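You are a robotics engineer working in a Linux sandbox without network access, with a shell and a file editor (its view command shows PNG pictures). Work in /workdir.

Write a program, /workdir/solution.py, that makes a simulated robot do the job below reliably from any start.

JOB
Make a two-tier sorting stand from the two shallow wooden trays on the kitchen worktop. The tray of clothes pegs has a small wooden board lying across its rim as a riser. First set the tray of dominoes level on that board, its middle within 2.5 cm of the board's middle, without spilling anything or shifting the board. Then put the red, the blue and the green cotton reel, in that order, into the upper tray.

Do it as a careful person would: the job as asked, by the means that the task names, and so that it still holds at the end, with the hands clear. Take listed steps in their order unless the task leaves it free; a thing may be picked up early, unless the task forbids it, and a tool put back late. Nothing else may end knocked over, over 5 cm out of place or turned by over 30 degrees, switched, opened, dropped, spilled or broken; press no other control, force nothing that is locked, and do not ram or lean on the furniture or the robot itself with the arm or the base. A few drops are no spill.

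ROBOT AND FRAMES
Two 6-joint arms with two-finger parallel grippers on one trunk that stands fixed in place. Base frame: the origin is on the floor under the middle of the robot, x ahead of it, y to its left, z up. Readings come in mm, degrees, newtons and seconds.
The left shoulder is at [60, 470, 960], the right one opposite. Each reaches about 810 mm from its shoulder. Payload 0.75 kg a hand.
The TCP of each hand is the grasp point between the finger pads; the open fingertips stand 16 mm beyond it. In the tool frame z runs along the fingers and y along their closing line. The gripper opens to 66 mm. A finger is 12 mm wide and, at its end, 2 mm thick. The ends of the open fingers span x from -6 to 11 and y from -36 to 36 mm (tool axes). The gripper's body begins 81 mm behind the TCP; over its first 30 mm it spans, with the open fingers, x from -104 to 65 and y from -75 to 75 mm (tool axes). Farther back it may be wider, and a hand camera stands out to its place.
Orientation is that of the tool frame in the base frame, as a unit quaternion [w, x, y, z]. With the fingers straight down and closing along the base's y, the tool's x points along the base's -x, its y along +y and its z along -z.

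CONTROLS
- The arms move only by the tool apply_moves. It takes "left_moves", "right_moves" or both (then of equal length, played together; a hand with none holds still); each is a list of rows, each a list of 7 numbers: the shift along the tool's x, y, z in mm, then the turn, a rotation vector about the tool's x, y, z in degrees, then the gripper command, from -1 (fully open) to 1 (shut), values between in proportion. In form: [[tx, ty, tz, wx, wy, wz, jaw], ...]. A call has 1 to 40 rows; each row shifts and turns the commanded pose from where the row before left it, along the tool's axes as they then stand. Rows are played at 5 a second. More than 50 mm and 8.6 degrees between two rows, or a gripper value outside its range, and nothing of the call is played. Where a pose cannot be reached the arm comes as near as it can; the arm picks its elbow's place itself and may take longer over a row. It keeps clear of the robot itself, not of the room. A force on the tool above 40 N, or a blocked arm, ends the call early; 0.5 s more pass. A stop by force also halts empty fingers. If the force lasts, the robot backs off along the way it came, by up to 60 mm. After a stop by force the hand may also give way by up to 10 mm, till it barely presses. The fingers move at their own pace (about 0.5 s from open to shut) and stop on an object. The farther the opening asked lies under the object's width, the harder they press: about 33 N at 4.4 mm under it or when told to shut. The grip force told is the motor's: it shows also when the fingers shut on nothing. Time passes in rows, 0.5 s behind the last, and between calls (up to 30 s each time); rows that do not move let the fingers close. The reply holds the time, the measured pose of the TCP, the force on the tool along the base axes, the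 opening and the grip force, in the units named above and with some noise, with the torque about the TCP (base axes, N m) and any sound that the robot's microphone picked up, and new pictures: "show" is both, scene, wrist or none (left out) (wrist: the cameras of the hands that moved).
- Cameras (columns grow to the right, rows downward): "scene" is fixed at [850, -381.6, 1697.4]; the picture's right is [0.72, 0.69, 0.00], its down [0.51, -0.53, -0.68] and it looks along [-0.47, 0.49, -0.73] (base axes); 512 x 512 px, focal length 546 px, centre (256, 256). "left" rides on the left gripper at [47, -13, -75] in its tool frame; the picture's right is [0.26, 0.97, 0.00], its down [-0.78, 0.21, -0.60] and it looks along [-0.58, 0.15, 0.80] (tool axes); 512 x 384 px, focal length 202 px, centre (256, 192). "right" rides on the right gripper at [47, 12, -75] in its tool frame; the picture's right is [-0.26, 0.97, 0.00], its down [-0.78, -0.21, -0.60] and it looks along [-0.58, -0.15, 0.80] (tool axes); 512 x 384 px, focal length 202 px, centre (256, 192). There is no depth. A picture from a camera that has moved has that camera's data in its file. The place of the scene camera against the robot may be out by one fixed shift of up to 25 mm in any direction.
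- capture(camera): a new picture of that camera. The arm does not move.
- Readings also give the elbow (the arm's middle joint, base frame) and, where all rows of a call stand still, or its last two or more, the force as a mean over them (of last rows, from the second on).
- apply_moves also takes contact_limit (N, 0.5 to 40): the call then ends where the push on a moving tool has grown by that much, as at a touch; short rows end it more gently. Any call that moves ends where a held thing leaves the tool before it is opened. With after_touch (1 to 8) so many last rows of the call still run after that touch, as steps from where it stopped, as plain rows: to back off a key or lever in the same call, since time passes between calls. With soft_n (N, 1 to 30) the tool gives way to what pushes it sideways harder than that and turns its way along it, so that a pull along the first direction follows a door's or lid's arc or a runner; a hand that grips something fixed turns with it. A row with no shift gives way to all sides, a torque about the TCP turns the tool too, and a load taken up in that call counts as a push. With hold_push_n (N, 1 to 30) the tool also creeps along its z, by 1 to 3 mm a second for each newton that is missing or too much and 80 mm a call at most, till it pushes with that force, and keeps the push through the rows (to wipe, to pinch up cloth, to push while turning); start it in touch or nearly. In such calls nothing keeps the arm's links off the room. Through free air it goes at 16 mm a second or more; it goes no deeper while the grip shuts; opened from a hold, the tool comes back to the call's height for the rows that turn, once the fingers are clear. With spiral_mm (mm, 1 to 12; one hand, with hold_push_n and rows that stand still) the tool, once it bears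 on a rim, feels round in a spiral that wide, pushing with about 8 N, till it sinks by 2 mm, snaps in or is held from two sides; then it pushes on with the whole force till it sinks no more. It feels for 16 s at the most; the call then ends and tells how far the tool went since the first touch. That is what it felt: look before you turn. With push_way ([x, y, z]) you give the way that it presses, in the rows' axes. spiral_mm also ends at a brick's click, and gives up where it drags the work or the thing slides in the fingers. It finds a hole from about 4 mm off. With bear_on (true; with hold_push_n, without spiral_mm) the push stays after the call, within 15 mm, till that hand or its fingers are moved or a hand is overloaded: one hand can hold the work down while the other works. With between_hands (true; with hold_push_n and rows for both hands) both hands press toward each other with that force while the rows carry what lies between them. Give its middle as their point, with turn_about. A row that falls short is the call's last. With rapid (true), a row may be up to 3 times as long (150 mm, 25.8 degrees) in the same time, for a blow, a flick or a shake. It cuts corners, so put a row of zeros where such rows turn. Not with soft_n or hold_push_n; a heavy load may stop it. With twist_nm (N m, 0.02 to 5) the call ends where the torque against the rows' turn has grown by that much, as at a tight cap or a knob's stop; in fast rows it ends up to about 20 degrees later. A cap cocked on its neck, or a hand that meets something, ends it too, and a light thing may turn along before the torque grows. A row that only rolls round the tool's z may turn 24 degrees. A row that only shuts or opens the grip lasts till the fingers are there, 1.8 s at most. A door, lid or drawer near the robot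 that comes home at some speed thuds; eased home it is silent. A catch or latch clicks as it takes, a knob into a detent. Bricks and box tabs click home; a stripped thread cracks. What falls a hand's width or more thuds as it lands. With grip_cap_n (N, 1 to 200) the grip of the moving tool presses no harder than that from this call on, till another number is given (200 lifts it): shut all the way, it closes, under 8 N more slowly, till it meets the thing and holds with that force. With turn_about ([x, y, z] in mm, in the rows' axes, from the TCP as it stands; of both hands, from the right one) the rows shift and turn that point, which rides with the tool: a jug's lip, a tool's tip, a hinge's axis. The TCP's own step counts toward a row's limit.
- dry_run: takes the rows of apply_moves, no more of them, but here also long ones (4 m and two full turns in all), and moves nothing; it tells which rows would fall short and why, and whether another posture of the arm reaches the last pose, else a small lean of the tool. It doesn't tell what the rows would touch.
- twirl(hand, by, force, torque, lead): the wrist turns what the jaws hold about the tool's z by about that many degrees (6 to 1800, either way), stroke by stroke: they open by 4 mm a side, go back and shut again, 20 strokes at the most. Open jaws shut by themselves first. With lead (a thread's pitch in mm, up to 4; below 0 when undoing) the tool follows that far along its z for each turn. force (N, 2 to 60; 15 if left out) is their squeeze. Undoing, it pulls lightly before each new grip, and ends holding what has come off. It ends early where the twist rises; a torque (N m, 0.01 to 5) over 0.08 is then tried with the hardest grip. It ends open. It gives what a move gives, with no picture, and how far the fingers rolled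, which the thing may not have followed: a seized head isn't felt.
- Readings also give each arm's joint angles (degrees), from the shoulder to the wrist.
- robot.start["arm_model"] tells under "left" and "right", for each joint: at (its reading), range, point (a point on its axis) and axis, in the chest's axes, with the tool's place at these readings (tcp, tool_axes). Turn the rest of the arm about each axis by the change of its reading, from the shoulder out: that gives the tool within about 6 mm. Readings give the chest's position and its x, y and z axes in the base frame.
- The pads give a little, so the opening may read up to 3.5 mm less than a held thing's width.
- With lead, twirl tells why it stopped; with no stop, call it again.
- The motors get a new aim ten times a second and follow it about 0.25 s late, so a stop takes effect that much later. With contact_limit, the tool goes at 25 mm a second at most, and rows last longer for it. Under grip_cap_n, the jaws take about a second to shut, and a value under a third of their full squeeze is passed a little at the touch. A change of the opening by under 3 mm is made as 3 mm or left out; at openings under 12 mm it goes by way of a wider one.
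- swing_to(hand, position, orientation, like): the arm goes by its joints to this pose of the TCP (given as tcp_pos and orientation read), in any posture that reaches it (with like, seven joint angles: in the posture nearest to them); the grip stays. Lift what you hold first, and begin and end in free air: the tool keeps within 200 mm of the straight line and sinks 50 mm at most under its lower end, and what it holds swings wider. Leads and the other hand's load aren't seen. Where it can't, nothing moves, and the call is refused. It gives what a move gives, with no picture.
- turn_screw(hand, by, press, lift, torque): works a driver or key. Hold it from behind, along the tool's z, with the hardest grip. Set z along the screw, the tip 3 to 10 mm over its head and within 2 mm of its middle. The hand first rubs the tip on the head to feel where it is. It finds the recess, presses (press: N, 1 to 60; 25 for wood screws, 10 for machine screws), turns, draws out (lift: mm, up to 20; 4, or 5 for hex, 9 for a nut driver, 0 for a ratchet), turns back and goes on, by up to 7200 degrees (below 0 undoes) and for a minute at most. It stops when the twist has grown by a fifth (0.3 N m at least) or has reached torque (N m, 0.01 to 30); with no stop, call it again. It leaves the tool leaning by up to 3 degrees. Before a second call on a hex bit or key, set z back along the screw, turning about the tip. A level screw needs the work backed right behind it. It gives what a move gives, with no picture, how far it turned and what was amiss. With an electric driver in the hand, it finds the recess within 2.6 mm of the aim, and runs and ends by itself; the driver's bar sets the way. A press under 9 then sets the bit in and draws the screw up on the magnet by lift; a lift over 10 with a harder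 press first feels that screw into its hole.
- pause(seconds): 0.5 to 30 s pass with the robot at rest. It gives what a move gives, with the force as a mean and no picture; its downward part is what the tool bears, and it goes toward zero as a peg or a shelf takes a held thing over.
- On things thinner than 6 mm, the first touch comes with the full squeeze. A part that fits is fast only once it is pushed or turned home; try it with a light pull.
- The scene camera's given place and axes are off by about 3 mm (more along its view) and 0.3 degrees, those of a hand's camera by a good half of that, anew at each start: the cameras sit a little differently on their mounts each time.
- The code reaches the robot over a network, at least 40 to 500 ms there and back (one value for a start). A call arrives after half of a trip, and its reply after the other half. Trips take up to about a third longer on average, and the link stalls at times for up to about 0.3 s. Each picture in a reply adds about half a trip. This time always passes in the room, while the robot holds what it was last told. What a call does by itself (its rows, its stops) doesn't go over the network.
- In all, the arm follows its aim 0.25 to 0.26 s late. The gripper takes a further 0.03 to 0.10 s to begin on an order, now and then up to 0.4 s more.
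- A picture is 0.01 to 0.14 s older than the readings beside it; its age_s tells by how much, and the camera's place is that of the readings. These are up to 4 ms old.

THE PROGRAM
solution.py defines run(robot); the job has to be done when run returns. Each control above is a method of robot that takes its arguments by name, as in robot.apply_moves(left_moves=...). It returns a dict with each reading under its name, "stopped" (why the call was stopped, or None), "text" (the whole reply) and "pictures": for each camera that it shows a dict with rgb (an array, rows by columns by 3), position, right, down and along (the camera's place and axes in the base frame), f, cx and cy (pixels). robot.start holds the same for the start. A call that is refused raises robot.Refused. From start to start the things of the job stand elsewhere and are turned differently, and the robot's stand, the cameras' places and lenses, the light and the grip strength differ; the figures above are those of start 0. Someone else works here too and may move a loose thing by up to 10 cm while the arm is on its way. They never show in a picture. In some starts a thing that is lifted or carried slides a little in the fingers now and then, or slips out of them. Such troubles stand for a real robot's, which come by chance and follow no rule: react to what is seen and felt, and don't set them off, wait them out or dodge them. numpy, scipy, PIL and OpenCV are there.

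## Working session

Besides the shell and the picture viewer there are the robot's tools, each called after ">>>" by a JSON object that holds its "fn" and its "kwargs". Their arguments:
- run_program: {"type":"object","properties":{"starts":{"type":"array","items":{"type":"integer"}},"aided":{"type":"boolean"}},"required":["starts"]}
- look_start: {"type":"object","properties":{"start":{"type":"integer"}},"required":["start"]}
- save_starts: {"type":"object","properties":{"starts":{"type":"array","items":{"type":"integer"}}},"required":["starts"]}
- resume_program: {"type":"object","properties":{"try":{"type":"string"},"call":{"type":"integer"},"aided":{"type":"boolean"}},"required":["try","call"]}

Start 0 reads:
time_s: 0.0
left_tcp_pos: [263.9, 645.8, 1143.8]
left_orientation: [-0.011, 0.0, 1.0, -0.009]
left_ft_force: [0.3, 0.3, 0.8]
left_ft_torque: [0.01, -0.04, 0.02]
left_opening: 65.9
left_finger_force: 0.1
left_joint angles: [-40.7, -14.0, 0.0, 88.9, -0.1, 106.7, -40.8]
left_elbow: [48.9, 460.0, 1265.1]
right_tcp_pos: [267.0, -113.3, 1150.9]
right_orientation: [-0.003, 0.0, 1.0, -0.006]
right_ft_force: [0.0, -0.6, -0.5]
right_ft_torque: [0.09, -0.02, 0.02]
right_opening: 65.9
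right_finger_force: 0.1
right_joint angles: [59.9, 15.9, 0.0, 50.8, 0.0, 114.1, 59.8]
right_elbow: [130.1, -349.1, 1232.0]
chest position: [-0.1, -0.1, 960.1]
chest axes: [[1.0, -0.0004, 0.0], [0.0004, 1.0, 0.0], [0.0, 0.0, 1.0]]
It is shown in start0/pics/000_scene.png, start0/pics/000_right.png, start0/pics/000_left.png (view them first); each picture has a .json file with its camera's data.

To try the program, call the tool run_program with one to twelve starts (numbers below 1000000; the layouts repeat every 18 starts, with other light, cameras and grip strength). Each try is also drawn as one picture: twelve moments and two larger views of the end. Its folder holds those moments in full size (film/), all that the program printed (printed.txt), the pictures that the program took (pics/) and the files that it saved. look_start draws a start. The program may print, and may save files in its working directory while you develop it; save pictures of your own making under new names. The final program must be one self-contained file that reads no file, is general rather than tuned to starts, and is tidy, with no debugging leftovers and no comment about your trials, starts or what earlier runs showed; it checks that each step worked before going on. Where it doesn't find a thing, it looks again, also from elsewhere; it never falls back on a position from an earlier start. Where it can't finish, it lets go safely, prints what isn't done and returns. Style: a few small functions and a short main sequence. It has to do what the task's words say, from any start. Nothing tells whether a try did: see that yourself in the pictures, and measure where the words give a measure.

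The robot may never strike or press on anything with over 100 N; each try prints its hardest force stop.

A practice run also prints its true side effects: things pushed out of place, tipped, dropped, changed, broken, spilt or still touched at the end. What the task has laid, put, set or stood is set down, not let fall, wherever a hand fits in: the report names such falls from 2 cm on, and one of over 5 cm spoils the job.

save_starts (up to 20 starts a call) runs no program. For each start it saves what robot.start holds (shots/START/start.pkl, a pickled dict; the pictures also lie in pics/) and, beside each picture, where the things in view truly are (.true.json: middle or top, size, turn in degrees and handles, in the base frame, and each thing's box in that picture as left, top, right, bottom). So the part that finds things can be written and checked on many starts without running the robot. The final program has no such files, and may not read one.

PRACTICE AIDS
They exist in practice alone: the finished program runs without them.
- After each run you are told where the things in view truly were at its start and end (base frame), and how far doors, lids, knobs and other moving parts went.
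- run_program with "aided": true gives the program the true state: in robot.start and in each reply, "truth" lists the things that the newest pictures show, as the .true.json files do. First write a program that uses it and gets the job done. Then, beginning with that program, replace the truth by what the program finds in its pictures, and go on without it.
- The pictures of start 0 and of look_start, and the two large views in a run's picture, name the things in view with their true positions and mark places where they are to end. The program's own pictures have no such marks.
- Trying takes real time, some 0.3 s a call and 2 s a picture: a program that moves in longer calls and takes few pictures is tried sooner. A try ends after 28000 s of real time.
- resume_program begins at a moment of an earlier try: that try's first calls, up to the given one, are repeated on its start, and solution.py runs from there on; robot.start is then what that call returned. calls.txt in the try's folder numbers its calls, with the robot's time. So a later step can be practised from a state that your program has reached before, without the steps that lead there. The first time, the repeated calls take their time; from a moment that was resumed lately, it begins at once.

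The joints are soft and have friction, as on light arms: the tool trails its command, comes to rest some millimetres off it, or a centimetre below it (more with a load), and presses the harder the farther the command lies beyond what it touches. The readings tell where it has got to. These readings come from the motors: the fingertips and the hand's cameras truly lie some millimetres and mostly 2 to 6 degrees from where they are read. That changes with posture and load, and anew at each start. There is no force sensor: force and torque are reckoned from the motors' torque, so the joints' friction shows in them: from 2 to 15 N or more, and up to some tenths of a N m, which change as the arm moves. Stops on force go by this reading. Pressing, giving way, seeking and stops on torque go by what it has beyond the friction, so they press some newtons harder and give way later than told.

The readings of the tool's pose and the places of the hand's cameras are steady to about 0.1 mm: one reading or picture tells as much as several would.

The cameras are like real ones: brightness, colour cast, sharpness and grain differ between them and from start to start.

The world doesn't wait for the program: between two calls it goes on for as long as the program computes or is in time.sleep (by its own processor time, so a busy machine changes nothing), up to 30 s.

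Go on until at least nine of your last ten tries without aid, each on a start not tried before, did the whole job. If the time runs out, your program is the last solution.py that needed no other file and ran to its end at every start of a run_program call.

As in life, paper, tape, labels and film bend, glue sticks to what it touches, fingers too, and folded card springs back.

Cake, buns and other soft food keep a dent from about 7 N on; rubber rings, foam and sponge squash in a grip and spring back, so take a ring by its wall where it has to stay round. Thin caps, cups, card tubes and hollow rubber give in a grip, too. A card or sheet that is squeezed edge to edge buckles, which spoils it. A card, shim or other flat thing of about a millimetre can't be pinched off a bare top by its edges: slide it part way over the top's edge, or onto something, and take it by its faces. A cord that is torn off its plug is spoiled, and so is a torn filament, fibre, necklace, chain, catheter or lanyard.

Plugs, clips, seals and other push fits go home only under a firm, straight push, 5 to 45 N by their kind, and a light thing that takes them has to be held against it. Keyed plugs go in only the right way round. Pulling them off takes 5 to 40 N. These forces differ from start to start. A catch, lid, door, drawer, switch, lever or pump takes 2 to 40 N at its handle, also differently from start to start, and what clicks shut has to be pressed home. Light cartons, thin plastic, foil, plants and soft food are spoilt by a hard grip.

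```bash
cd /workdir; ls -laR . | head -50; cat start0/pics/*.json; nproc; python3 -c "import cv2, scipy, numpy; print(cv2.__version__, scipy.__version__, numpy.__version__)"
```

```text
.:
total 16
drwxr-xr-x  4 agent agent 4096 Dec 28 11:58 .
drwxr-xr-x 22 root  root  4096 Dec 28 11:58 ..
drwxr-xr-x  2 agent agent 4096 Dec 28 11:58 pics
drwxr-xr-x  3 agent agent 4096 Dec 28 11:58 start0

./pics:
total 8
drwxr-xr-x 2 agent agent 4096 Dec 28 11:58 .
drwxr-xr-x 4 agent agent 4096 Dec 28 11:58 ..

./start0:
total 12
drwxr-xr-x 3 agent agent 4096 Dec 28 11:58 .
drwxr-xr-x 4 agent agent 4096 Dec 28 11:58 ..
drwxr-xr-x 2 agent agent 4096 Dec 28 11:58 pics

./start0/pics:
total 992
drwxr-xr-x 2 agent agent   4096 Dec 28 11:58 .
drwxr-xr-x 3 agent agent   4096 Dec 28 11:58 ..
-rw-r--r-- 1 agent agent    195 Jan  1  1970 000_left.json
-rw-r--r-- 1 agent agent 245225 Jan  1  1970 000_left.png
-rw-r--r-- 1 agent agent    196 Jan  1  1970 000_right.json
-rw-r--r-- 1 agent agent 262939 Jan  1  1970 000_right.png
-rw-r--r-- 1 agent agent    195 Jan  1  1970 000_scene.json
-rw-r--r-- 1 agent agent 481880 Jan  1  1970 000_scene.png
{"position": [218.6, 634.2, 1220.2], "right": [-0.2564, 0.9665, -0.0104], "down": [0.789, 0.2155, 0.5753], "along": [0.5583, 0.1393, -0.8179], "f": 202.5, "cx": 256.0, "cy": 192.0, "age_s": 0.04}{"position": [220.2, -99.6, 1226.3], "right": [0.2564, 0.9665, -0.0116], "down": [0.779, -0.1995, 0.5944], "along": [0.5721, -0.1615, -0.8041], "f": 202.5, "cx": 256.0, "cy": 192.0, "age_s": 0.03}{"position": [850.0, -381.6, 1697.4], "right": [0.7205, 0.6935, 0.0], "down": [0.5056, -0.5253, -0.6845], "along": [-0.4747, 0.4931, -0.729], "f": 545.6, "cx": 256.0, "cy": 256.0, "age_s": 0.068}2
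4.12.0 1.16.1 2.3.5
```

View /workdir/start0/pics/000_scene.png

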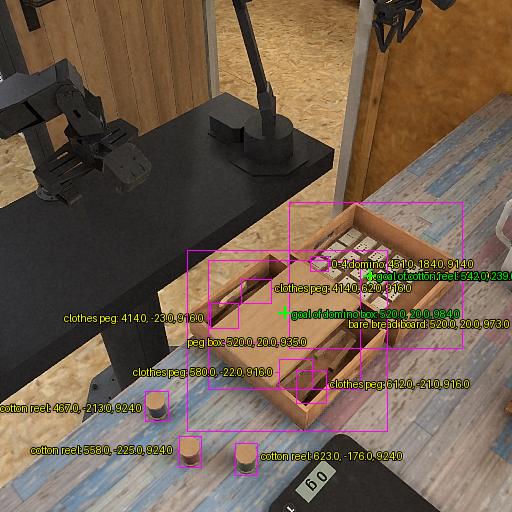

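View /workdir/start0/pics/000_right.png

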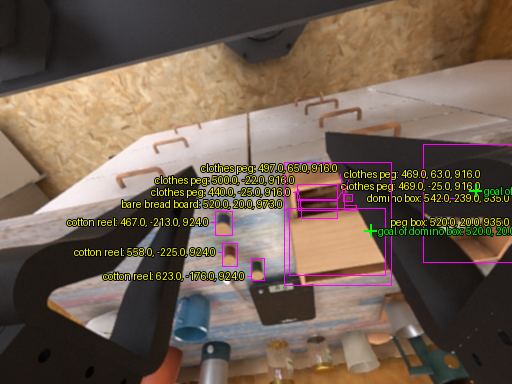

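View /workdir/start0/pics/000_left.png

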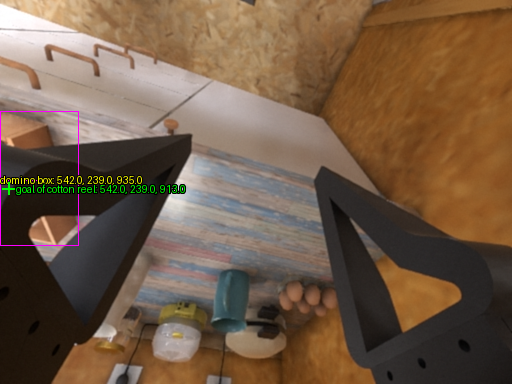

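>>> {"fn": "save_starts", "kwargs": {"starts": [0,1,2,3,4,5,6,7,8,9,10,11,12,13,14,15,16,17]}}

```text
shots/0: start.pkl, pics/000_scene.true.json, pics/000_right.true.json, pics/000_left.true.json
shots/1: start.pkl, pics/000_scene.true.json, pics/000_right.true.json, pics/000_left.true.json
shots/2: start.pkl, pics/000_scene.true.json, pics/000_right.true.json, pics/000_left.true.json
shots/3: start.pkl, pics/000_scene.true.json, pics/000_right.true.json, pics/000_left.true.json
shots/4: start.pkl, pics/000_scene.true.json, pics/000_right.true.json, pics/000_left.true.json
shots/5: start.pkl, pics/000_scene.true.json, pics/000_right.true.json, pics/000_left.true.json
shots/6: start.pkl, pics/000_scene.true.json, pics/000_right.true.json, pics/000_left.true.json
shots/7: start.pkl, pics/000_scene.true.json, pics/000_right.true.json, pics/000_left.true.json
shots/8: start.pkl, pics/000_scene.true.json, pics/000_right.true.json, pics/000_left.true.json
shots/9: start.pkl, pics/000_scene.true.json, pics/000_right.true.json, pics/000_left.true.json
shots/10: start.pkl, pics/000_scene.true.json, pics/000_right.true.json, pics/000_left.true.json
shots/11: start.pkl, pics/000_scene.true.json, pics/000_right.true.json, pics/000_left.true.json
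shots/12: start.pkl, pics/000_scene.true.json, pics/000_right.true.json, pics/000_left.true.json
shots/13: start.pkl, pics/000_scene.true.json, pics/000_right.true.json, pics/000_left.true.json
shots/14: start.pkl, pics/000_scene.true.json, pics/000_right.true.json, pics/000_left.true.json
shots/15: start.pkl, pics/000_scene.true.json, pics/000_right.true.json, pics/000_left.true.json
shots/16: start.pkl, pics/000_scene.true.json, pics/000_right.true.json, pics/000_left.true.json
shots/17: start.pkl, pics/000_scene.true.json, pics/000_right.true.json, pics/000_left.true.json
```

```bash
cd /workdir; ls -R shots/0; cat shots/0/pics/000_scene.true.json; python3 -c "
import pickle
s=pickle.load(open('shots/0/start.pkl','rb'))
for k,v in s.items():
    if k=='pictures':
        for c,p in v.items(): print(c,{a:(b if a!='rgb' else b.shape) for a,b in p.items()})
    else: print(k,repr(v))
"
```

```text
shots/0:
pics
start.pkl

shots/0/pics:
000_left.json
000_left.png
000_left.true.json
000_right.json
000_right.png
000_right.true.json
000_scene.json
000_scene.png
000_scene.true.json
{"time_s": 0.0, "things": [{"name": "domino box", "centre": [542.0, 239.0, 935.0], "size": [200.0, 240.0, 60.0], "yaw": -90.0, "tilt": 0, "foot_top_z": [905.0, 965.0], "handles": [[426.0, 239.0, 953.0], [659.0, 239.0, 953.0]], "box": [289, 202, 462, 348]}, {"name": "bare bread board", "centre": [520.0, 20.0, 973.0], "size": [220.0, 140.0, 16.0], "yaw": -90.0, "tilt": 0, "foot_top_z": [965.0, 981.0], "box": [208, 260, 360, 389]}, {"name": "cotton reel", "centre": [558.0, -225.0, 924.0], "size": [30.0, 30.0, 38.0], "yaw": -59.0, "tilt": 0, "foot_top_z": [905.0, 943.0], "box": [179, 436, 201, 467]}, {"name": "cotton reel", "centre": [467.0, -213.0, 924.0], "size": [30.0, 30.0, 38.0], "yaw": 51.0, "tilt":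 0, "foot_top_z": [905.0, 943.0], "box": [145, 391, 168, 421]}, {"name": "cotton reel", "centre": [623.0, -176.0, 924.0], "size": [30.0, 30.0, 38.0], "yaw": -45.0, "tilt": 0, "foot_top_z": [905.0, 943.0], "box": [235, 443, 257, 475]}, {"name": "clothes peg", "centre": [414.0, -23.0, 916.0], "size": [72.0, 9.0, 11.0], "yaw": -86.0, "tilt": 0, "foot_top_z": [910.0, 921.0], "box": [210, 303, 238, 328]}, {"name": "clothes peg", "centre": [440.0, -25.0, 916.0], "size": [72.0, 9.0, 11.0], "yaw": -86.0, "tilt": 0, "foot_top_z": [910.0, 921.0]}, {"name": "clothes peg", "centre": [469.0, -25.0, 916.0], "size": [72.0, 9.0, 11.0], "yaw": -94.0, "tilt": 0, "foot_top_z": [910.0, 921.0]}, {"name": "clothes peg", "centre": [414.0, 62.0, 916.0], "size": [72.0, 9.0, 11.0], "yaw": -95.0, "tilt": 0, "foot_top_z": [910.0, 921.0], "box": [241, 279, 271, 303]}, {"name": "clothes peg", "centre": [500.0, -22.0, 916.0], "size": [72.0, 9.0, 11.0], "yaw": -93.0, "tilt": 0, "foot_top_z": [910.0, 921.0]}, {"name": "clothes peg", "centre": [469.0, 63.0, 916.0], "size": [72.0, 9.0, 11.0], "yaw": -96.0, "tilt": 0, "foot_top_z": [910.0, 921.0]}, {"name": "peg box", "centre": [520.0, 20.0, 935.0], "size": [200.0, 260.0, 60.0], "yaw": -90.0, "tilt": 0, "foot_top_z": [905.0, 965.0], "handles": [[394.0, 20.0, 953.0], [647.0, 20.0, 953.0]], "box": [187, 250, 387, 431]}, {"name": "clothes peg", "centre": [497.0, 65.0, 916.0], "size": [72.0, 9.0, 11.0], "yaw": -96.0, "tilt": 0, "foot_top_z": [910.0, 921.0]}, {"name": "clothes peg", "centre": [580.0, -22.0, 916.0], "size": [72.0, 9.0, 11.0], "yaw": -94.0, "tilt": 0, "foot_top_z": [910.0, 921.0], "box": [279, 359, 312, 389]}, {"name": "0-4 domino", "centre": [451.0, 184.0, 914.0], "size": [48.0, 24.0, 8.0], "yaw": -90.0, "tilt": 0, "foot_top_z": [910.0, 918.0],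 "box": [310, 256, 328, 271]}, {"name": "clothes peg", "centre": [612.0, -21.0, 916.0], "size": [72.0, 9.0, 11.0], "yaw": -88.0, "tilt": 0, "foot_top_z": [910.0, 921.0], "box": [296, 370, 326, 403]}]}stopped None
text 'time_s: 0.0\nleft_tcp_pos: [263.9, 645.8, 1143.8]\nleft_orientation: [-0.011, 0.0, 1.0, -0.009]\nleft_ft_force: [0.3, 0.3, 0.8]\nleft_ft_torque: [0.01, -0.04, 0.02]\nleft_opening: 65.9\nleft_finger_force: 0.1\nleft_joint angles: [-40.7, -14.0, 0.0, 88.9, -0.1, 106.7, -40.8]\nleft_elbow: [48.9, 460.0, 1265.1]\nright_tcp_pos: [267.0, -113.3, 1150.9]\nright_orientation: [-0.003, 0.0, 1.0, -0.006]\nright_ft_force: [0.0, -0.6, -0.5]\nright_ft_torque: [0.09, -0.02, 0.02]\nright_opening: 65.9\nright_finger_force: 0.1\nright_joint angles: [59.9, 15.9, 0.0, 50.8, 0.0, 114.1, 59.8]\nright_elbow: [130.1, -349.1, 1232.0]\nchest position: [-0.1, -0.1, 960.1]\nchest axes: [[1.0, -0.0004, 0.0], [0.0004, 1.0, 0.0], [0.0, 0.0, 1.0]]'
time_s 0.0
left_tcp_pos [263.9, 645.8, 1143.8]
left_orientation [-0.011, 0.0, 1.0, -0.009]
left_ft_force [0.3, 0.3, 0.8]
left_ft_torque [0.01, -0.04, 0.02]
left_opening 65.9
left_finger_force 0.1
left_joint angles [-40.7, -14.0, 0.0, 88.9, -0.1, 106.7, -40.8]
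left_elbow [48.9, 460.0, 1265.1]
right_tcp_pos [267.0, -113.3, 1150.9]
right_orientation [-0.003, 0.0, 1.0, -0.006]
right_ft_force [0.0, -0.6, -0.5]
right_ft_torque [0.09, -0.02, 0.02]
right_opening 65.9
right_finger_force 0.1
right_joint angles [59.9, 15.9, 0.0, 50.8, 0.0, 114.1, 59.8]
right_elbow [130.1, -349.1, 1232.0]
chest position [-0.1, -0.1, 960.1]
chest axes [[1.0, -0.0004, 0.0], [0.0004, 1.0, 0.0], [0.0, 0.0, 1.0]]
scene {'position': array([ 850. , -381.6, 1697.4]), 'right': array([0.7205, 0.6935, 0.    ]), 'down': array([ 0.5056, -0.5253, -0.6845]), 'along': array([-0.4747,  0.4931, -0.729 ]), 'f': 545.6, 'cx': 256.0, 'cy': 256.0, 'age_s': 0.068, 'rgb': (512, 512, 3)}
right {'position': array([ 220.2,  -99.6, 1226.3]), 'right': array([ 0.2564,  0.9665, -0.0116]), 'down': array([ 0.779 , -0.1995,  0.5944]), 'along': array([ 0.5721, -0.1615, -0.8041]), 'f': 202.5, 'cx': 256.0, 'cy': 192.0, 'age_s': 0.03, 'rgb': (384, 512, 3)}
left {'position': array([ 218.6,  634.2, 1220.2]), 'right': array([-0.2564,  0.9665, -0.0104]), 'down': array([0.789 , 0.2155, 0.5753]), 'along': array([ 0.5583,  0.1393, -0.8179]), 'f': 202.5, 'cx': 256.0, 'cy': 192.0, 'age_s': 0.04, 'rgb': (384, 512, 3)}
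arm_model {'left': {'at': [-40.75, -14.01, 0.0, 88.94, -0.09, 106.74, -40.76], 'range': [[-175.0, 175.0], [-104.0, 70.0], [0.0, 0.0], [2.0, 178.0], [-175.0, 175.0], [-105.0, 126.0], [-175.0, 175.0]], 'point': [[60.0, 470.0, -48.1], [60.0, 470.0, 0.0], [60.0, 470.0, 0.0], [48.7, 460.3, 305.5], [195.0, 586.4, 357.5], [268.2, 649.4, 383.5], [265.8, 647.5, 278.8]], 'axis': [[0.0, 0.0, -1.0], [-0.6527, 0.7576, 0.0], [0.0, 0.0, 0.0], [-0.6527, 0.7576, 0.0], [-0.7315, -0.6303, -0.2601], [-0.653, 0.7573, 0.0015], [0.023, 0.0179, 0.9996]], 'slides': [False, False, False, False, False, False, False], 'tcp': [263.7, 645.8, 183.8], 'tool_axes': [[-0.9998, -0.0008, 0.0223], [-0.0012, 0.9998, -0.0179], [-0.0222, -0.0179, -0.9996]]}, 'right': {'at': [59.9, 15.94, 0.0, 50.76, -0.05, 114.06, 59.8], 'range': [[-175.0, 175.0], [-104.0, 70.0], [0.0, 0.0], [2.0, 178.0], [-175.0, 175.0], [-105.0, 126.0], [-175.0, 175.0]], 'point': [[60.0, -470.0, -48.0], [60.0, -470.0, 0.0], [60.0, -470.0, 0.0], [130.0, -349.2, 272.1], [222.2, -190.3, 351.2], [268.2, -110.8, 390.8], [267.6, -112.1, 286.1]], 'axis': [[0.0, 0.0, 1.0], [-0.8651, 0.5016, 0.0], [0.0, 0.0, 0.0], [-0.8651, 0.5016, 0.0], [0.4607, 0.7945, 0.3956], [-0.8649, 0.5019, -0.0008], [-0.006, -0.0118, -0.9999]], 'slides': [False, False, False, False, False, False, False], 'tcp': [267.1, -113.2, 191.1], 'tool_axes': [[-1.0, -0.0004, 0.0052], [-0.0005, 0.9999, -0.0118], [-0.0052, -0.0118, -0.9999]]}}
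```

```bash
cd /workdir; mkdir -p dbg; python3 -c "
import pickle, numpy as np
from PIL import Image
for k in range(2):
    ims=[pickle.load(open(f'shots/{i}/start.pkl','rb'))['pictures']['scene']['rgb'] for i in range(9*k,9*k+9)]
    Image.fromarray(np.vstack([np.hstack(ims[3*r:3*r+3]) for r in range(3)])).save(f'dbg/m{k}.png')
"
```

```text
(no output)
```

View /workdir/dbg/m0.png

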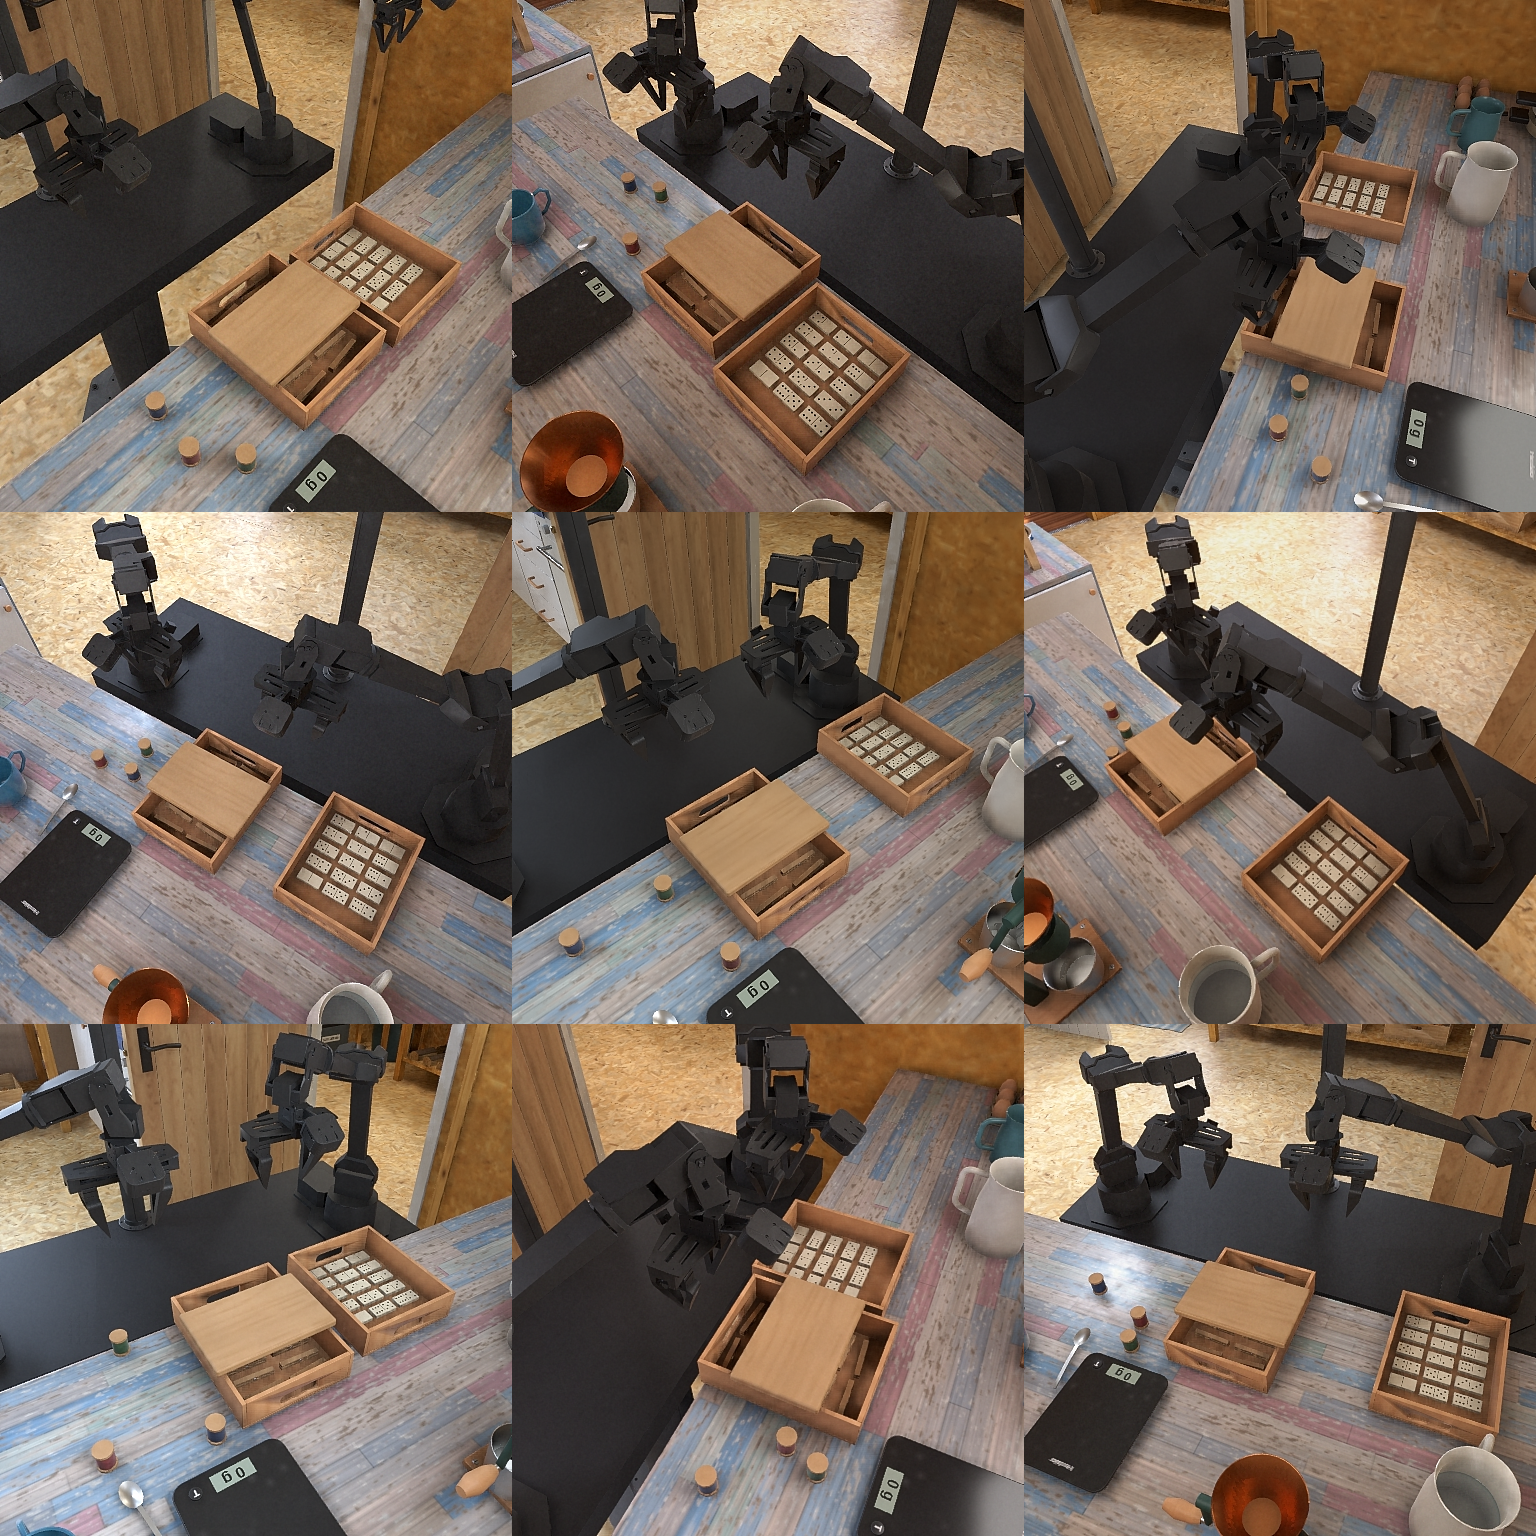

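View /workdir/dbg/m1.png

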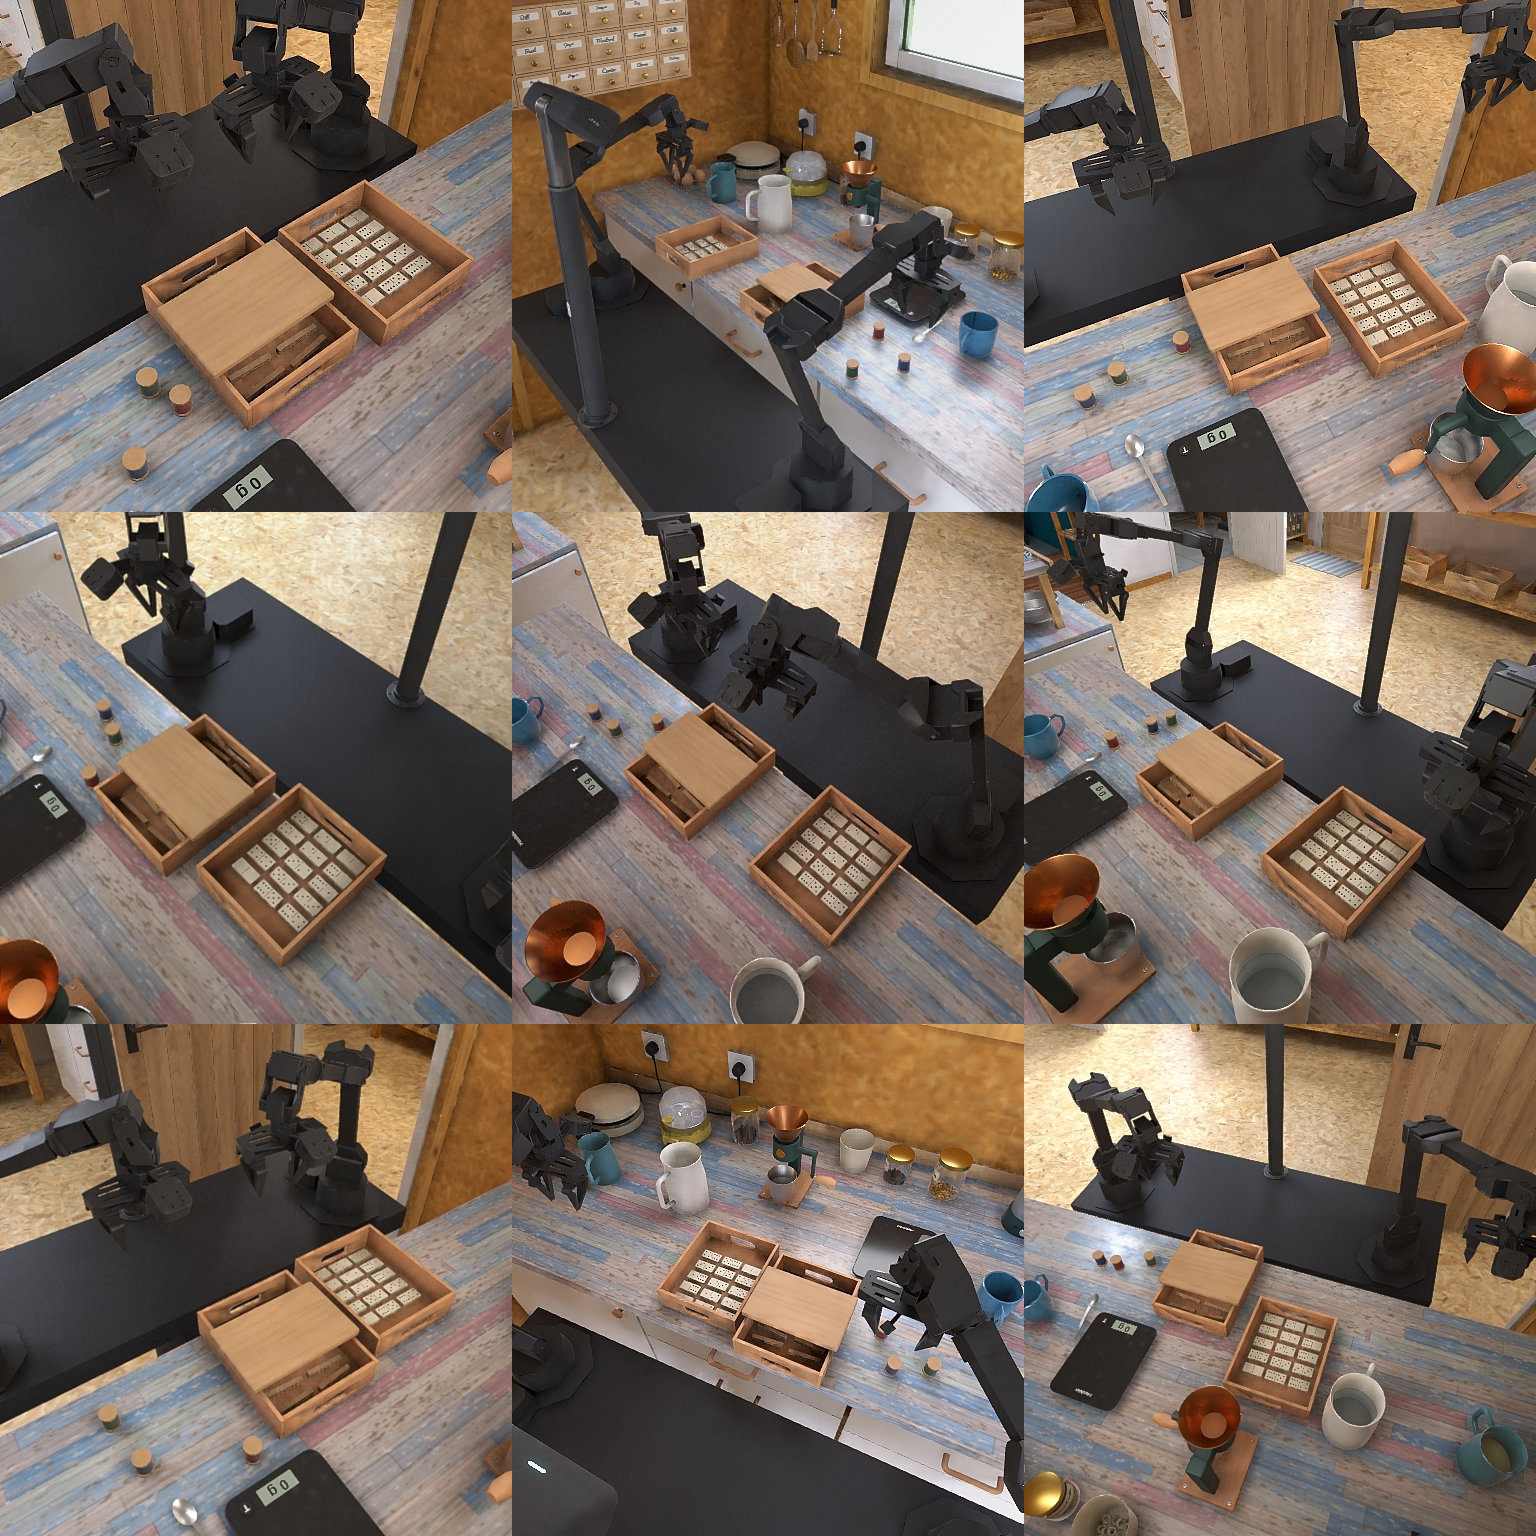

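```bash
cd /workdir; python3 -c "
import pickle, json, numpy as np
for i in range(18):
    s=pickle.load(open(f'shots/{i}/start.pkl','rb'))
    T={}
    for c in ['scene','left','right']:
        for t in json.load(open(f'shots/{i}/pics/000_{c}.true.json'))['things']:
            T[(t['name'],tuple(t['centre']))]=t
    print('---',i,s['scene']['position'],s['scene']['along'],s['scene']['f'],s['left_tcp_pos'],s['right_tcp_pos'],s['chest position'])
    for t in T.values():
        if 'peg'==t['name'][-3:] or t['name'].endswith('domino'): continue
        print('   ',t['name'],t['centre'],t['size'],t['yaw'],t.get('handles',''))
    print('   dominoes',sum(t['name'].endswith('domino') for t in T.values()))
"
```

```text
Traceback (most recent call last):
  File "<string>", line 9, in <module>
    print('---',i,s['scene']['position'],s['scene']['along'],s['scene']['f'],s['left_tcp_pos'],s['right_tcp_pos'],s['chest position'])
                  ~^^^^^^^^^
KeyError: 'scene'
```

```bash
cd /workdir; python3 -c "
import pickle, json, numpy as np
for i in range(18):
    s=pickle.load(open(f'shots/{i}/start.pkl','rb'))
    if 'scene' not in s: print(list(s.keys())); break
"
python3 -c "
import pickle, json, numpy as np
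for i in range(18):
    s=pickle.load(open(f'shots/{i}/start.pkl','rb'))
    T={}
    for c in ['scene','left','right']:
        for t in json.load(open(f'shots/{i}/pics/000_{c}.true.json'))['things']:
            T[(t['name'],tuple(t['centre']))]=t
    sc=s['pictures']['scene']
    print('---',i,sc['position'],sc['along'],sc['f'],s['left_tcp_pos'],s['right_tcp_pos'],s['chest position'])
    for t in T.values():
        if 'peg'==t['name'][-3:] or t['name'].endswith('domino'): continue
        print('   ',t['name'],t['centre'],t['size'],t['yaw'])
"
```

```text
['stopped', 'text', 'time_s', 'left_tcp_pos', 'left_orientation', 'left_ft_force', 'left_ft_torque', 'left_opening', 'left_finger_force', 'left_joint angles', 'left_elbow', 'right_tcp_pos', 'right_orientation', 'right_ft_force', 'right_ft_torque', 'right_opening', 'right_finger_force', 'right_joint angles', 'right_elbow', 'chest position', 'chest axes', 'pictures', 'arm_model']
--- 0 [ 850.  -381.6 1697.4] [-0.4747  0.4931 -0.729 ] 545.6 [263.9, 645.8, 1143.8] [267.0, -113.3, 1150.9] [-0.1, -0.1, 960.1]
    domino box [542.0, 239.0, 935.0] [200.0, 240.0, 60.0] -90.0
    bare bread board [520.0, 20.0, 973.0] [220.0, 140.0, 16.0] -90.0
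    cotton reel [558.0, -225.0, 924.0] [30.0, 30.0, 38.0] -59.0
    cotton reel [467.0, -213.0, 924.0] [30.0, 30.0, 38.0] 51.0
    cotton reel [623.0, -176.0, 924.0] [30.0, 30.0, 38.0] -45.0
    peg box [520.0, 20.0, 935.0] [200.0, 260.0, 60.0] -90.0
--- 1 [ 715.9  501.9 1689.5] [-0.4522 -0.4616 -0.7632] 515.1 [278.2, 83.4, 1151.0] [300.3, -187.2, 1152.3] [0.0, 0.1, 960.1]
    domino box [410.0, 255.0, 935.0] [200.0, 240.0, 60.0] -90.0
    bare bread board [370.0, 20.0, 973.0] [220.0, 140.0, 16.0] -90.0
    cotton reel [458.0, -181.0, 924.0] [30.0, 30.0, 38.0] 116.0
    cotton reel [359.0, -334.0, 924.0] [30.0, 30.0, 38.0] 151.0
    cotton reel [328.0, -262.0, 924.0] [30.0, 30.0, 38.0] -168.0
    peg box [370.0, 20.0, 935.0] [200.0, 260.0, 60.0] -90.0
--- 2 [ 467.5 -552.9 1691.5] [-0.2172  0.6322 -0.7437] 479.3 [272.6, 99.4, 1151.0] [308.8, -173.2, 1151.4] [0.2, -0.0, 960.0]
    domino box [351.0, 332.0, 935.0] [200.0, 240.0, 60.0] -90.0
    bare bread board [370.0, -30.0, 973.0] [220.0, 140.0, 16.0] -90.0
    cotton reel [354.0, -253.0, 924.0] [30.0, 30.0, 38.0] 77.0
    cotton reel [436.0, -293.0, 924.0] [30.0, 30.0, 38.0] 167.0
    cotton reel [365.0, -175.0, 924.0] [30.0, 30.0, 38.0] -49.0
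    peg box [370.0, -30.0, 935.0] [200.0, 260.0, 60.0] -90.0
--- 3 [ 734.6  328.1 1774.7] [-0.4675 -0.2981 -0.8322] 452.1 [270.4, 105.9, 1151.3] [298.7, -190.2, 1152.9] [-0.2, -0.1, 960.2]
    domino box [356.0, 290.0, 935.0] [200.0, 240.0, 60.0] -90.0
    bare bread board [370.0, -30.0, 973.0] [220.0, 140.0, 16.0] -90.0
    cotton reel [421.0, -305.0, 924.0] [30.0, 30.0, 38.0] 73.0
    cotton reel [408.0, -217.0, 924.0] [30.0, 30.0, 38.0] 57.0
    cotton reel [340.0, -236.0, 924.0] [30.0, 30.0, 38.0] 65.0
    peg box [370.0, -30.0, 935.0] [200.0, 260.0, 60.0] -90.0
--- 4 [ 821.8 -385.3 1706.3] [-0.5431  0.448  -0.7102] 541.8 [263.8, 120.2, 1152.0] [266.6, -114.9, 1151.8] [-0.0, -0.2, 959.9]
    domino box [359.0, 340.0, 935.0] [200.0, 240.0, 60.0] -90.0
    bare bread board [370.0, -30.0, 973.0] [220.0, 140.0, 16.0] -90.0
    cotton reel [501.0, -182.0, 924.0] [30.0, 30.0, 38.0] -32.0
    cotton reel [328.0, -357.0, 924.0] [30.0, 30.0, 38.0] 62.0
    cotton reel [336.0, -197.0, 924.0] [30.0, 30.0, 38.0] -94.0
    peg box [370.0, -30.0, 935.0] [200.0, 260.0, 60.0] -90.0
--- 5 [ 658.2  510.9 1732.9] [-0.4249 -0.4315 -0.7958] 449.6 [336.2, 112.4, 1151.2] [263.2, -122.0, 1150.9] [0.0, 0.2, 959.9]
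    domino box [336.0, 312.0, 935.0] [200.0, 240.0, 60.0] -90.0
    bare bread board [370.0, -80.0, 973.0] [220.0, 140.0, 16.0] -90.0
    cotton reel [388.0, -351.0, 924.0] [30.0, 30.0, 38.0] -166.0
    cotton reel [462.0, -220.0, 924.0] [30.0, 30.0, 38.0] -25.0
    cotton reel [400.0, -268.0, 924.0] [30.0, 30.0, 38.0] -72.0
    peg box [370.0, -80.0, 935.0] [200.0, 260.0, 60.0] -90.0
--- 6 [ 873.3 -299.1 1580.2] [-0.6575  0.3817 -0.6496] 510.8 [260.3, 128.1, 1151.3] [259.5, -129.7, 1151.9] [0.1, 0.1, 960.2]
    domino box [358.0, 264.0, 935.0] [200.0, 240.0, 60.0] -90.0
    bare bread board [370.0, 20.0, 973.0] [220.0, 140.0, 16.0] -90.0
    cotton reel [453.0, -271.0, 924.0] [30.0, 30.0, 38.0] -175.0
    cotton reel [491.0, -119.0, 924.0] [30.0, 30.0, 38.0] -29.0
    cotton reel [260.0, -185.0, 924.0] [30.0, 30.0, 38.0] -29.0
--- 7 [ 532.9 -493.7 1684.4] [-0.2768  0.601  -0.7498] 550.4 [273.5, 98.7, 1150.5] [262.7, -123.3, 1151.2] [0.0, -0.1, 959.9]
    domino box [349.0, 184.0, 935.0] [200.0, 240.0, 60.0] -90.0
    bare bread board [370.0, -30.0, 973.0] [220.0, 140.0, 16.0] -90.0
    cotton reel [409.0, -175.0, 924.0] [30.0, 30.0, 38.0] 168.0
    cotton reel [332.0, -273.0, 924.0] [30.0, 30.0, 38.0] 76.0
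    cotton reel [463.0, -193.0, 924.0] [30.0, 30.0, 38.0] 107.0
--- 8 [ 913.1  328.4 1707.6] [-0.6336 -0.2493 -0.7324] 511.5 [256.7, 135.8, 1151.5] [264.9, -117.5, 1151.6] [0.0, -0.0, 960.1]
    domino box [345.0, 393.0, 935.0] [200.0, 240.0, 60.0] -90.0
    bare bread board [370.0, 20.0, 973.0] [220.0, 140.0, 16.0] -90.0
    cotton reel [444.0, -171.0, 924.0] [30.0, 30.0, 38.0] -65.0
    cotton reel [398.0, -299.0, 924.0] [30.0, 30.0, 38.0] -129.0
    cotton reel [499.0, -158.0, 924.0] [30.0, 30.0, 38.0] -140.0
    peg box [370.0, 20.0, 935.0] [200.0, 260.0, 60.0] -90.0
--- 9 [ 798.7 -339.6 1669.1] [-0.5199  0.4128 -0.7479] 592.3 [276.8, 87.0, 1150.3] [261.9, -122.7, 1151.1] [0.0, 0.0, 960.0]
    domino box [399.0, 206.0, 935.0] [200.0, 240.0, 60.0] -90.0
    bare bread board [370.0, -30.0, 973.0] [220.0, 140.0, 16.0] -90.0
    cotton reel [416.0, -179.0, 924.0] [30.0, 30.0, 38.0] 162.0
    cotton reel [454.0, -273.0, 924.0] [30.0, 30.0, 38.0] -127.0
    cotton reel [365.0, -200.0, 924.0] [30.0, 30.0, 38.0] -20.0
    peg box [370.0, -30.0, 935.0] [200.0, 260.0, 60.0] -90.0
--- 10 [ -630.3 -1200.8  1941.4] [ 0.5258  0.6964 -0.4884] 703.4 [300.6, 470.9, 1158.2] [300.2, -470.0, 1158.5] [-0.2, 0.1, 959.9]
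    domino box [334.0, 373.0, 935.0] [200.0, 240.0, 60.0] -90.0
    bare bread board [370.0, -30.0, 973.0] [220.0, 140.0, 16.0] -90.0
    cotton reel [443.0, -241.0, 924.0] [30.0, 30.0, 38.0] 125.0
    cotton reel [400.0, -366.0, 924.0] [30.0, 30.0, 38.0] -106.0
    cotton reel [288.0, -311.0, 924.0] [30.0, 30.0, 38.0] 132.0
--- 11 [ 967.9 -199.5 1769.4] [-0.607   0.288  -0.7407] 517.6 [265.9, 643.2, 1144.8] [259.7, -129.3, 1152.1] [0.1, -0.2, 960.1]
    domino box [511.0, 268.0, 935.0] [200.0, 240.0, 60.0] -90.0
    bare bread board [420.0, 20.0, 973.0] [220.0, 140.0, 16.0] -90.0
    cotton reel [417.0, -125.0, 924.0] [30.0, 30.0, 38.0] 70.0
    cotton reel [452.0, -311.0, 924.0] [30.0, 30.0, 38.0] -40.0
    cotton reel [430.0, -249.0, 924.0] [30.0, 30.0, 38.0] 112.0
    peg box [420.0, 20.0, 935.0] [200.0, 260.0, 60.0] -90.0
--- 12 [ 686.5  443.6 1792.7] [-0.4074 -0.4381 -0.8013] 559.0 [300.9, 470.1, 1178.7] [270.0, -229.6, 1182.2] [-0.1, -0.1, 960.1]
    domino box [343.0, 163.0, 935.0] [200.0, 240.0, 60.0] -90.0
    bare bread board [370.0, -80.0, 973.0] [220.0, 140.0, 16.0] -90.0
    cotton reel [481.0, -233.0, 924.0] [30.0, 30.0, 38.0] -77.0
    cotton reel [365.0, -358.0, 924.0] [30.0, 30.0, 38.0] 48.0
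    cotton reel [388.0, -292.0, 924.0] [30.0, 30.0, 38.0] -127.0
    peg box [370.0, -80.0, 935.0] [200.0, 260.0, 60.0] -90.0
--- 13 [ 657.8  467.  1768.2] [-0.4011 -0.3837 -0.8318] 455.1 [274.8, 93.4, 1151.4] [256.4, -136.1, 1152.3] [0.1, 0.1, 960.0]
    domino box [345.0, 312.0, 935.0] [200.0, 240.0, 60.0] -90.0
    bare bread board [370.0, -30.0, 973.0] [220.0, 140.0, 16.0] -90.0
    cotton reel [354.0, -206.0, 924.0] [30.0, 30.0, 38.0] -37.0
    cotton reel [440.0, -342.0, 924.0] [30.0, 30.0, 38.0] 34.0
    cotton reel [435.0, -267.0, 924.0] [30.0, 30.0, 38.0] -18.0
    peg box [370.0, -30.0, 935.0] [200.0, 260.0, 60.0] -90.0
--- 14 [ 752.2  553.1 1632.8] [-0.5161 -0.5    -0.6955] 433.7 [300.2, 469.8, 1158.2] [300.4, -470.1, 1157.9] [-0.1, 0.0, 959.9]
    domino box [333.0, 315.0, 935.0] [200.0, 240.0, 60.0] -90.0
    bare bread board [370.0, -30.0, 973.0] [220.0, 140.0, 16.0] -90.0
    cotton reel [457.0, -315.0, 924.0] [30.0, 30.0, 38.0] -54.0
    cotton reel [353.0, -294.0, 924.0] [30.0, 30.0, 38.0] 163.0
    cotton reel [301.0, -284.0, 924.0] [30.0, 30.0, 38.0] -166.0
--- 15 [ 833.9 -340.  1669. ] [-0.5764  0.387  -0.7197] 507.4 [266.1, 116.5, 1151.2] [256.5, -134.5, 1151.3] [0.2, -0.0, 959.9]
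    domino box [396.0, 251.0, 935.0] [200.0, 240.0, 60.0] -90.0
    bare bread board [420.0, 20.0, 973.0] [220.0, 140.0, 16.0] -90.0
    cotton reel [548.0, -130.0, 924.0] [30.0, 30.0, 38.0] -169.0
    cotton reel [473.0, -277.0, 924.0] [30.0, 30.0, 38.0] -113.0
    cotton reel [377.0, -290.0, 924.0] [30.0, 30.0, 38.0] -129.0
    peg box [420.0, 20.0, 935.0] [200.0, 260.0, 60.0] -90.0
--- 16 [-134.5 -205.4 1797.5] [ 0.5333  0.2451 -0.8096] 445.2 [300.0, 469.6, 1157.9] [273.8, -224.7, 1152.8] [0.1, -0.1, 960.0]
    domino box [401.0, 185.0, 935.0] [200.0, 240.0, 60.0] -90.0
    bare bread board [370.0, -30.0, 973.0] [220.0, 140.0, 16.0] -90.0
    cotton reel [416.0, -211.0, 924.0] [30.0, 30.0, 38.0] -145.0
    cotton reel [342.0, -255.0, 924.0] [30.0, 30.0, 38.0] -47.0
    cotton reel [374.0, -330.0, 924.0] [30.0, 30.0, 38.0] 109.0
    peg box [370.0, -30.0, 935.0] [200.0, 260.0, 60.0] -90.0
--- 17 [ 895.7  393.6 1843.7] [-0.5513 -0.1875 -0.8129] 415.5 [270.4, 638.6, 1143.8] [263.5, -121.2, 1152.0] [-0.1, 0.0, 960.0]
    domino box [510.0, 268.0, 935.0] [200.0, 240.0, 60.0] -90.0
    bare bread board [370.0, 20.0, 973.0] [220.0, 140.0, 16.0] -90.0
    cotton reel [394.0, -253.0, 924.0] [30.0, 30.0, 38.0] 140.0
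    cotton reel [396.0, -308.0, 924.0] [30.0, 30.0, 38.0] 21.0
    cotton reel [353.0, -174.0, 924.0] [30.0, 30.0, 38.0] -47.0
    peg box [370.0, 20.0, 935.0] [200.0, 260.0, 60.0] -90.0
```

```bash
cd /workdir; python3 -c "
import pickle, numpy as np, cv2
from PIL import Image
s=pickle.load(open('shots/1/start.pkl','rb'))['pictures']
a=cv2.resize(s['scene']['rgb'][180:490,100:420],None,fx=3,fy=3,interpolation=cv2.INTER_CUBIC)
b=np.vstack([s['left']['rgb'],s['right']['rgb']])
b=cv2.resize(b,(int(512*930/768),930))
Image.fromarray(np.hstack([a,b])).save('dbg/a.png')
"
cat > exp_base.py <<'EOF'
import pickle
import numpy as np
from scipy.spatial.transform import Rotation as Rot

DOWN = np.array([[-1., 0, 0], [0, 1, 0], [0, 0, -1]])
LOG = []

def quat_R(q):
    return Rot.from_quat([q[1], q[2], q[3], q[0]]).as_matrix()

def R_quat(R):
    x, y, z, w = Rot.from_matrix(R).as_quat()
    return [w, x, y, z]

def rv(v):
    return Rot.from_rotvec(np.radians(v)).as_matrix()

def log(tag, r, hand='left'):
    LOG.append((tag, r))
    R = quat_R(r[hand + '_orientation'])
    print(tag, 't', r['time_s'], 'p', r[hand + '_tcp_pos'], 'rot', np.round(np.degrees(Rot.from_matrix(R @ DOWN.T).as_rotvec()), 1),
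          'F', r[hand + '_ft_force'], 'T', r[hand + '_ft_torque'], 'op', r[hand + '_opening'], r[hand + '_finger_force'], 'stop', r['stopped'])
    pickle.dump(LOG, open('log.pkl', 'wb'))
    return r

def rows_to(p0, R0, p1, R1, jaw, step=25., turn=5.):
    w = Rot.from_matrix(R0.T @ R1).as_rotvec()
    n = max(1, int(np.ceil(max(np.linalg.norm(p1 - p0) / step, np.degrees(np.linalg.norm(w)) / turn))))
    rows, R = [], R0
    for i in range(n):
        rows.append([*map(float, R.T @ (p1 - p0) / n), *map(float, np.degrees(w) / n), float(jaw)])
        R = R @ Rot.from_rotvec(w / n).as_matrix()
    return rows

class Arm:
    def __init__(s, robot, hand):
        s.robot, s.hand, s.jaw = robot, hand, -1
        s.p = np.array(robot.start[hand + '_tcp_pos']); s.R = quat_R(robot.start[hand + '_orientation'])
    def swing(s, p, R, tag='swing'):
        r = s.robot.swing_to(hand=s.hand, position=list(map(float, p)), orientation=list(map(float, R_quat(R))))
        s.p, s.R = np.array(p, float), R
        return log(tag, r, s.hand)
    def go(s, p, R=None, jaw=None, tag='go', step=25., still=0, **kw):
        R = s.R if R is None else R
        if jaw is not None: s.jaw = jaw
        rows = rows_to(s.p, s.R, np.array(p, float), R, s.jaw, step) + [[0, 0, 0, 0, 0, 0, s.jaw]] * still
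        r = s.robot.apply_moves(**{s.hand + '_moves': rows}, **kw)
        s.p, s.R = np.array(p, float), R
        return log(tag + ' cmd %s' % np.round(s.p), r, s.hand)

def thing(r, name):
    return [t for t in r['truth'] if t['name'] == name]
EOF
cat exp_base.py > solution.py; cat >> solution.py <<'EOF'

def run(robot):
    s = robot.start
    log('start', s)
    print(type(s['truth']), str(s['truth'])[:600])
    L = Arm(robot, 'left')
    r = log('zero', robot.apply_moves(left_moves=[[0,0,0,0,0,0,-1]]*3))
    print(r['text']); print(r.keys())
    log('zero', robot.apply_moves(left_moves=[[0,0,0,0,0,0,-1]]*3))
    tr = s['truth'] if isinstance(s['truth'], list) else s['truth']['things']
    c = np.array([t for t in tr if t['name']=='domino box'][0]['centre'])
    b = np.array([t for t in tr if t['name']=='bare bread board'][0]['centre'])
    R = rv([0,-20,0]) @ DOWN
    L.swing(c + [-60, 50, 170], DOWN)
    L.go(L.p, show='both', tag='look')
    L.go(c + [-30, 96, 100], R, show='both', tag='pre')
    L.go(c + [0, 96, 60], R, show='both', tag='pre2')
    L.go(c + [0, 96, 15], R, show='both', tag='down', step=10)
    L.go(L.p, R, jaw=1, still=4, show='both', tag='grip')
    L.go(L.p + [0, 0, 20], R, still=3, show='both', tag='lift', step=5)
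    L.go(L.p + [0, 0, 30], R, still=3, show='both', tag='lift', step=5)
    L.go(L.p + [0, 0, 70], R, still=3, show='both', tag='lift', step=10)
    log('pause', robot.pause(seconds=5))
    L.go(L.p, R, still=3, show='both', tag='hold')
    print(robot.dry_run(left_moves=[[-300,0,0,0,0,0,1],[-300,0,0,0,0,0,1]]))
    for tag, r in LOG:
        if 'truth' in r:
            tr = r['truth'] if isinstance(r['truth'], list) else r['truth']['things']
            print(tag, [(t['centre'], t['yaw'], t['tilt']) for t in tr if t['name']=='domino box'])
EOF
```

```text
(no output)
```

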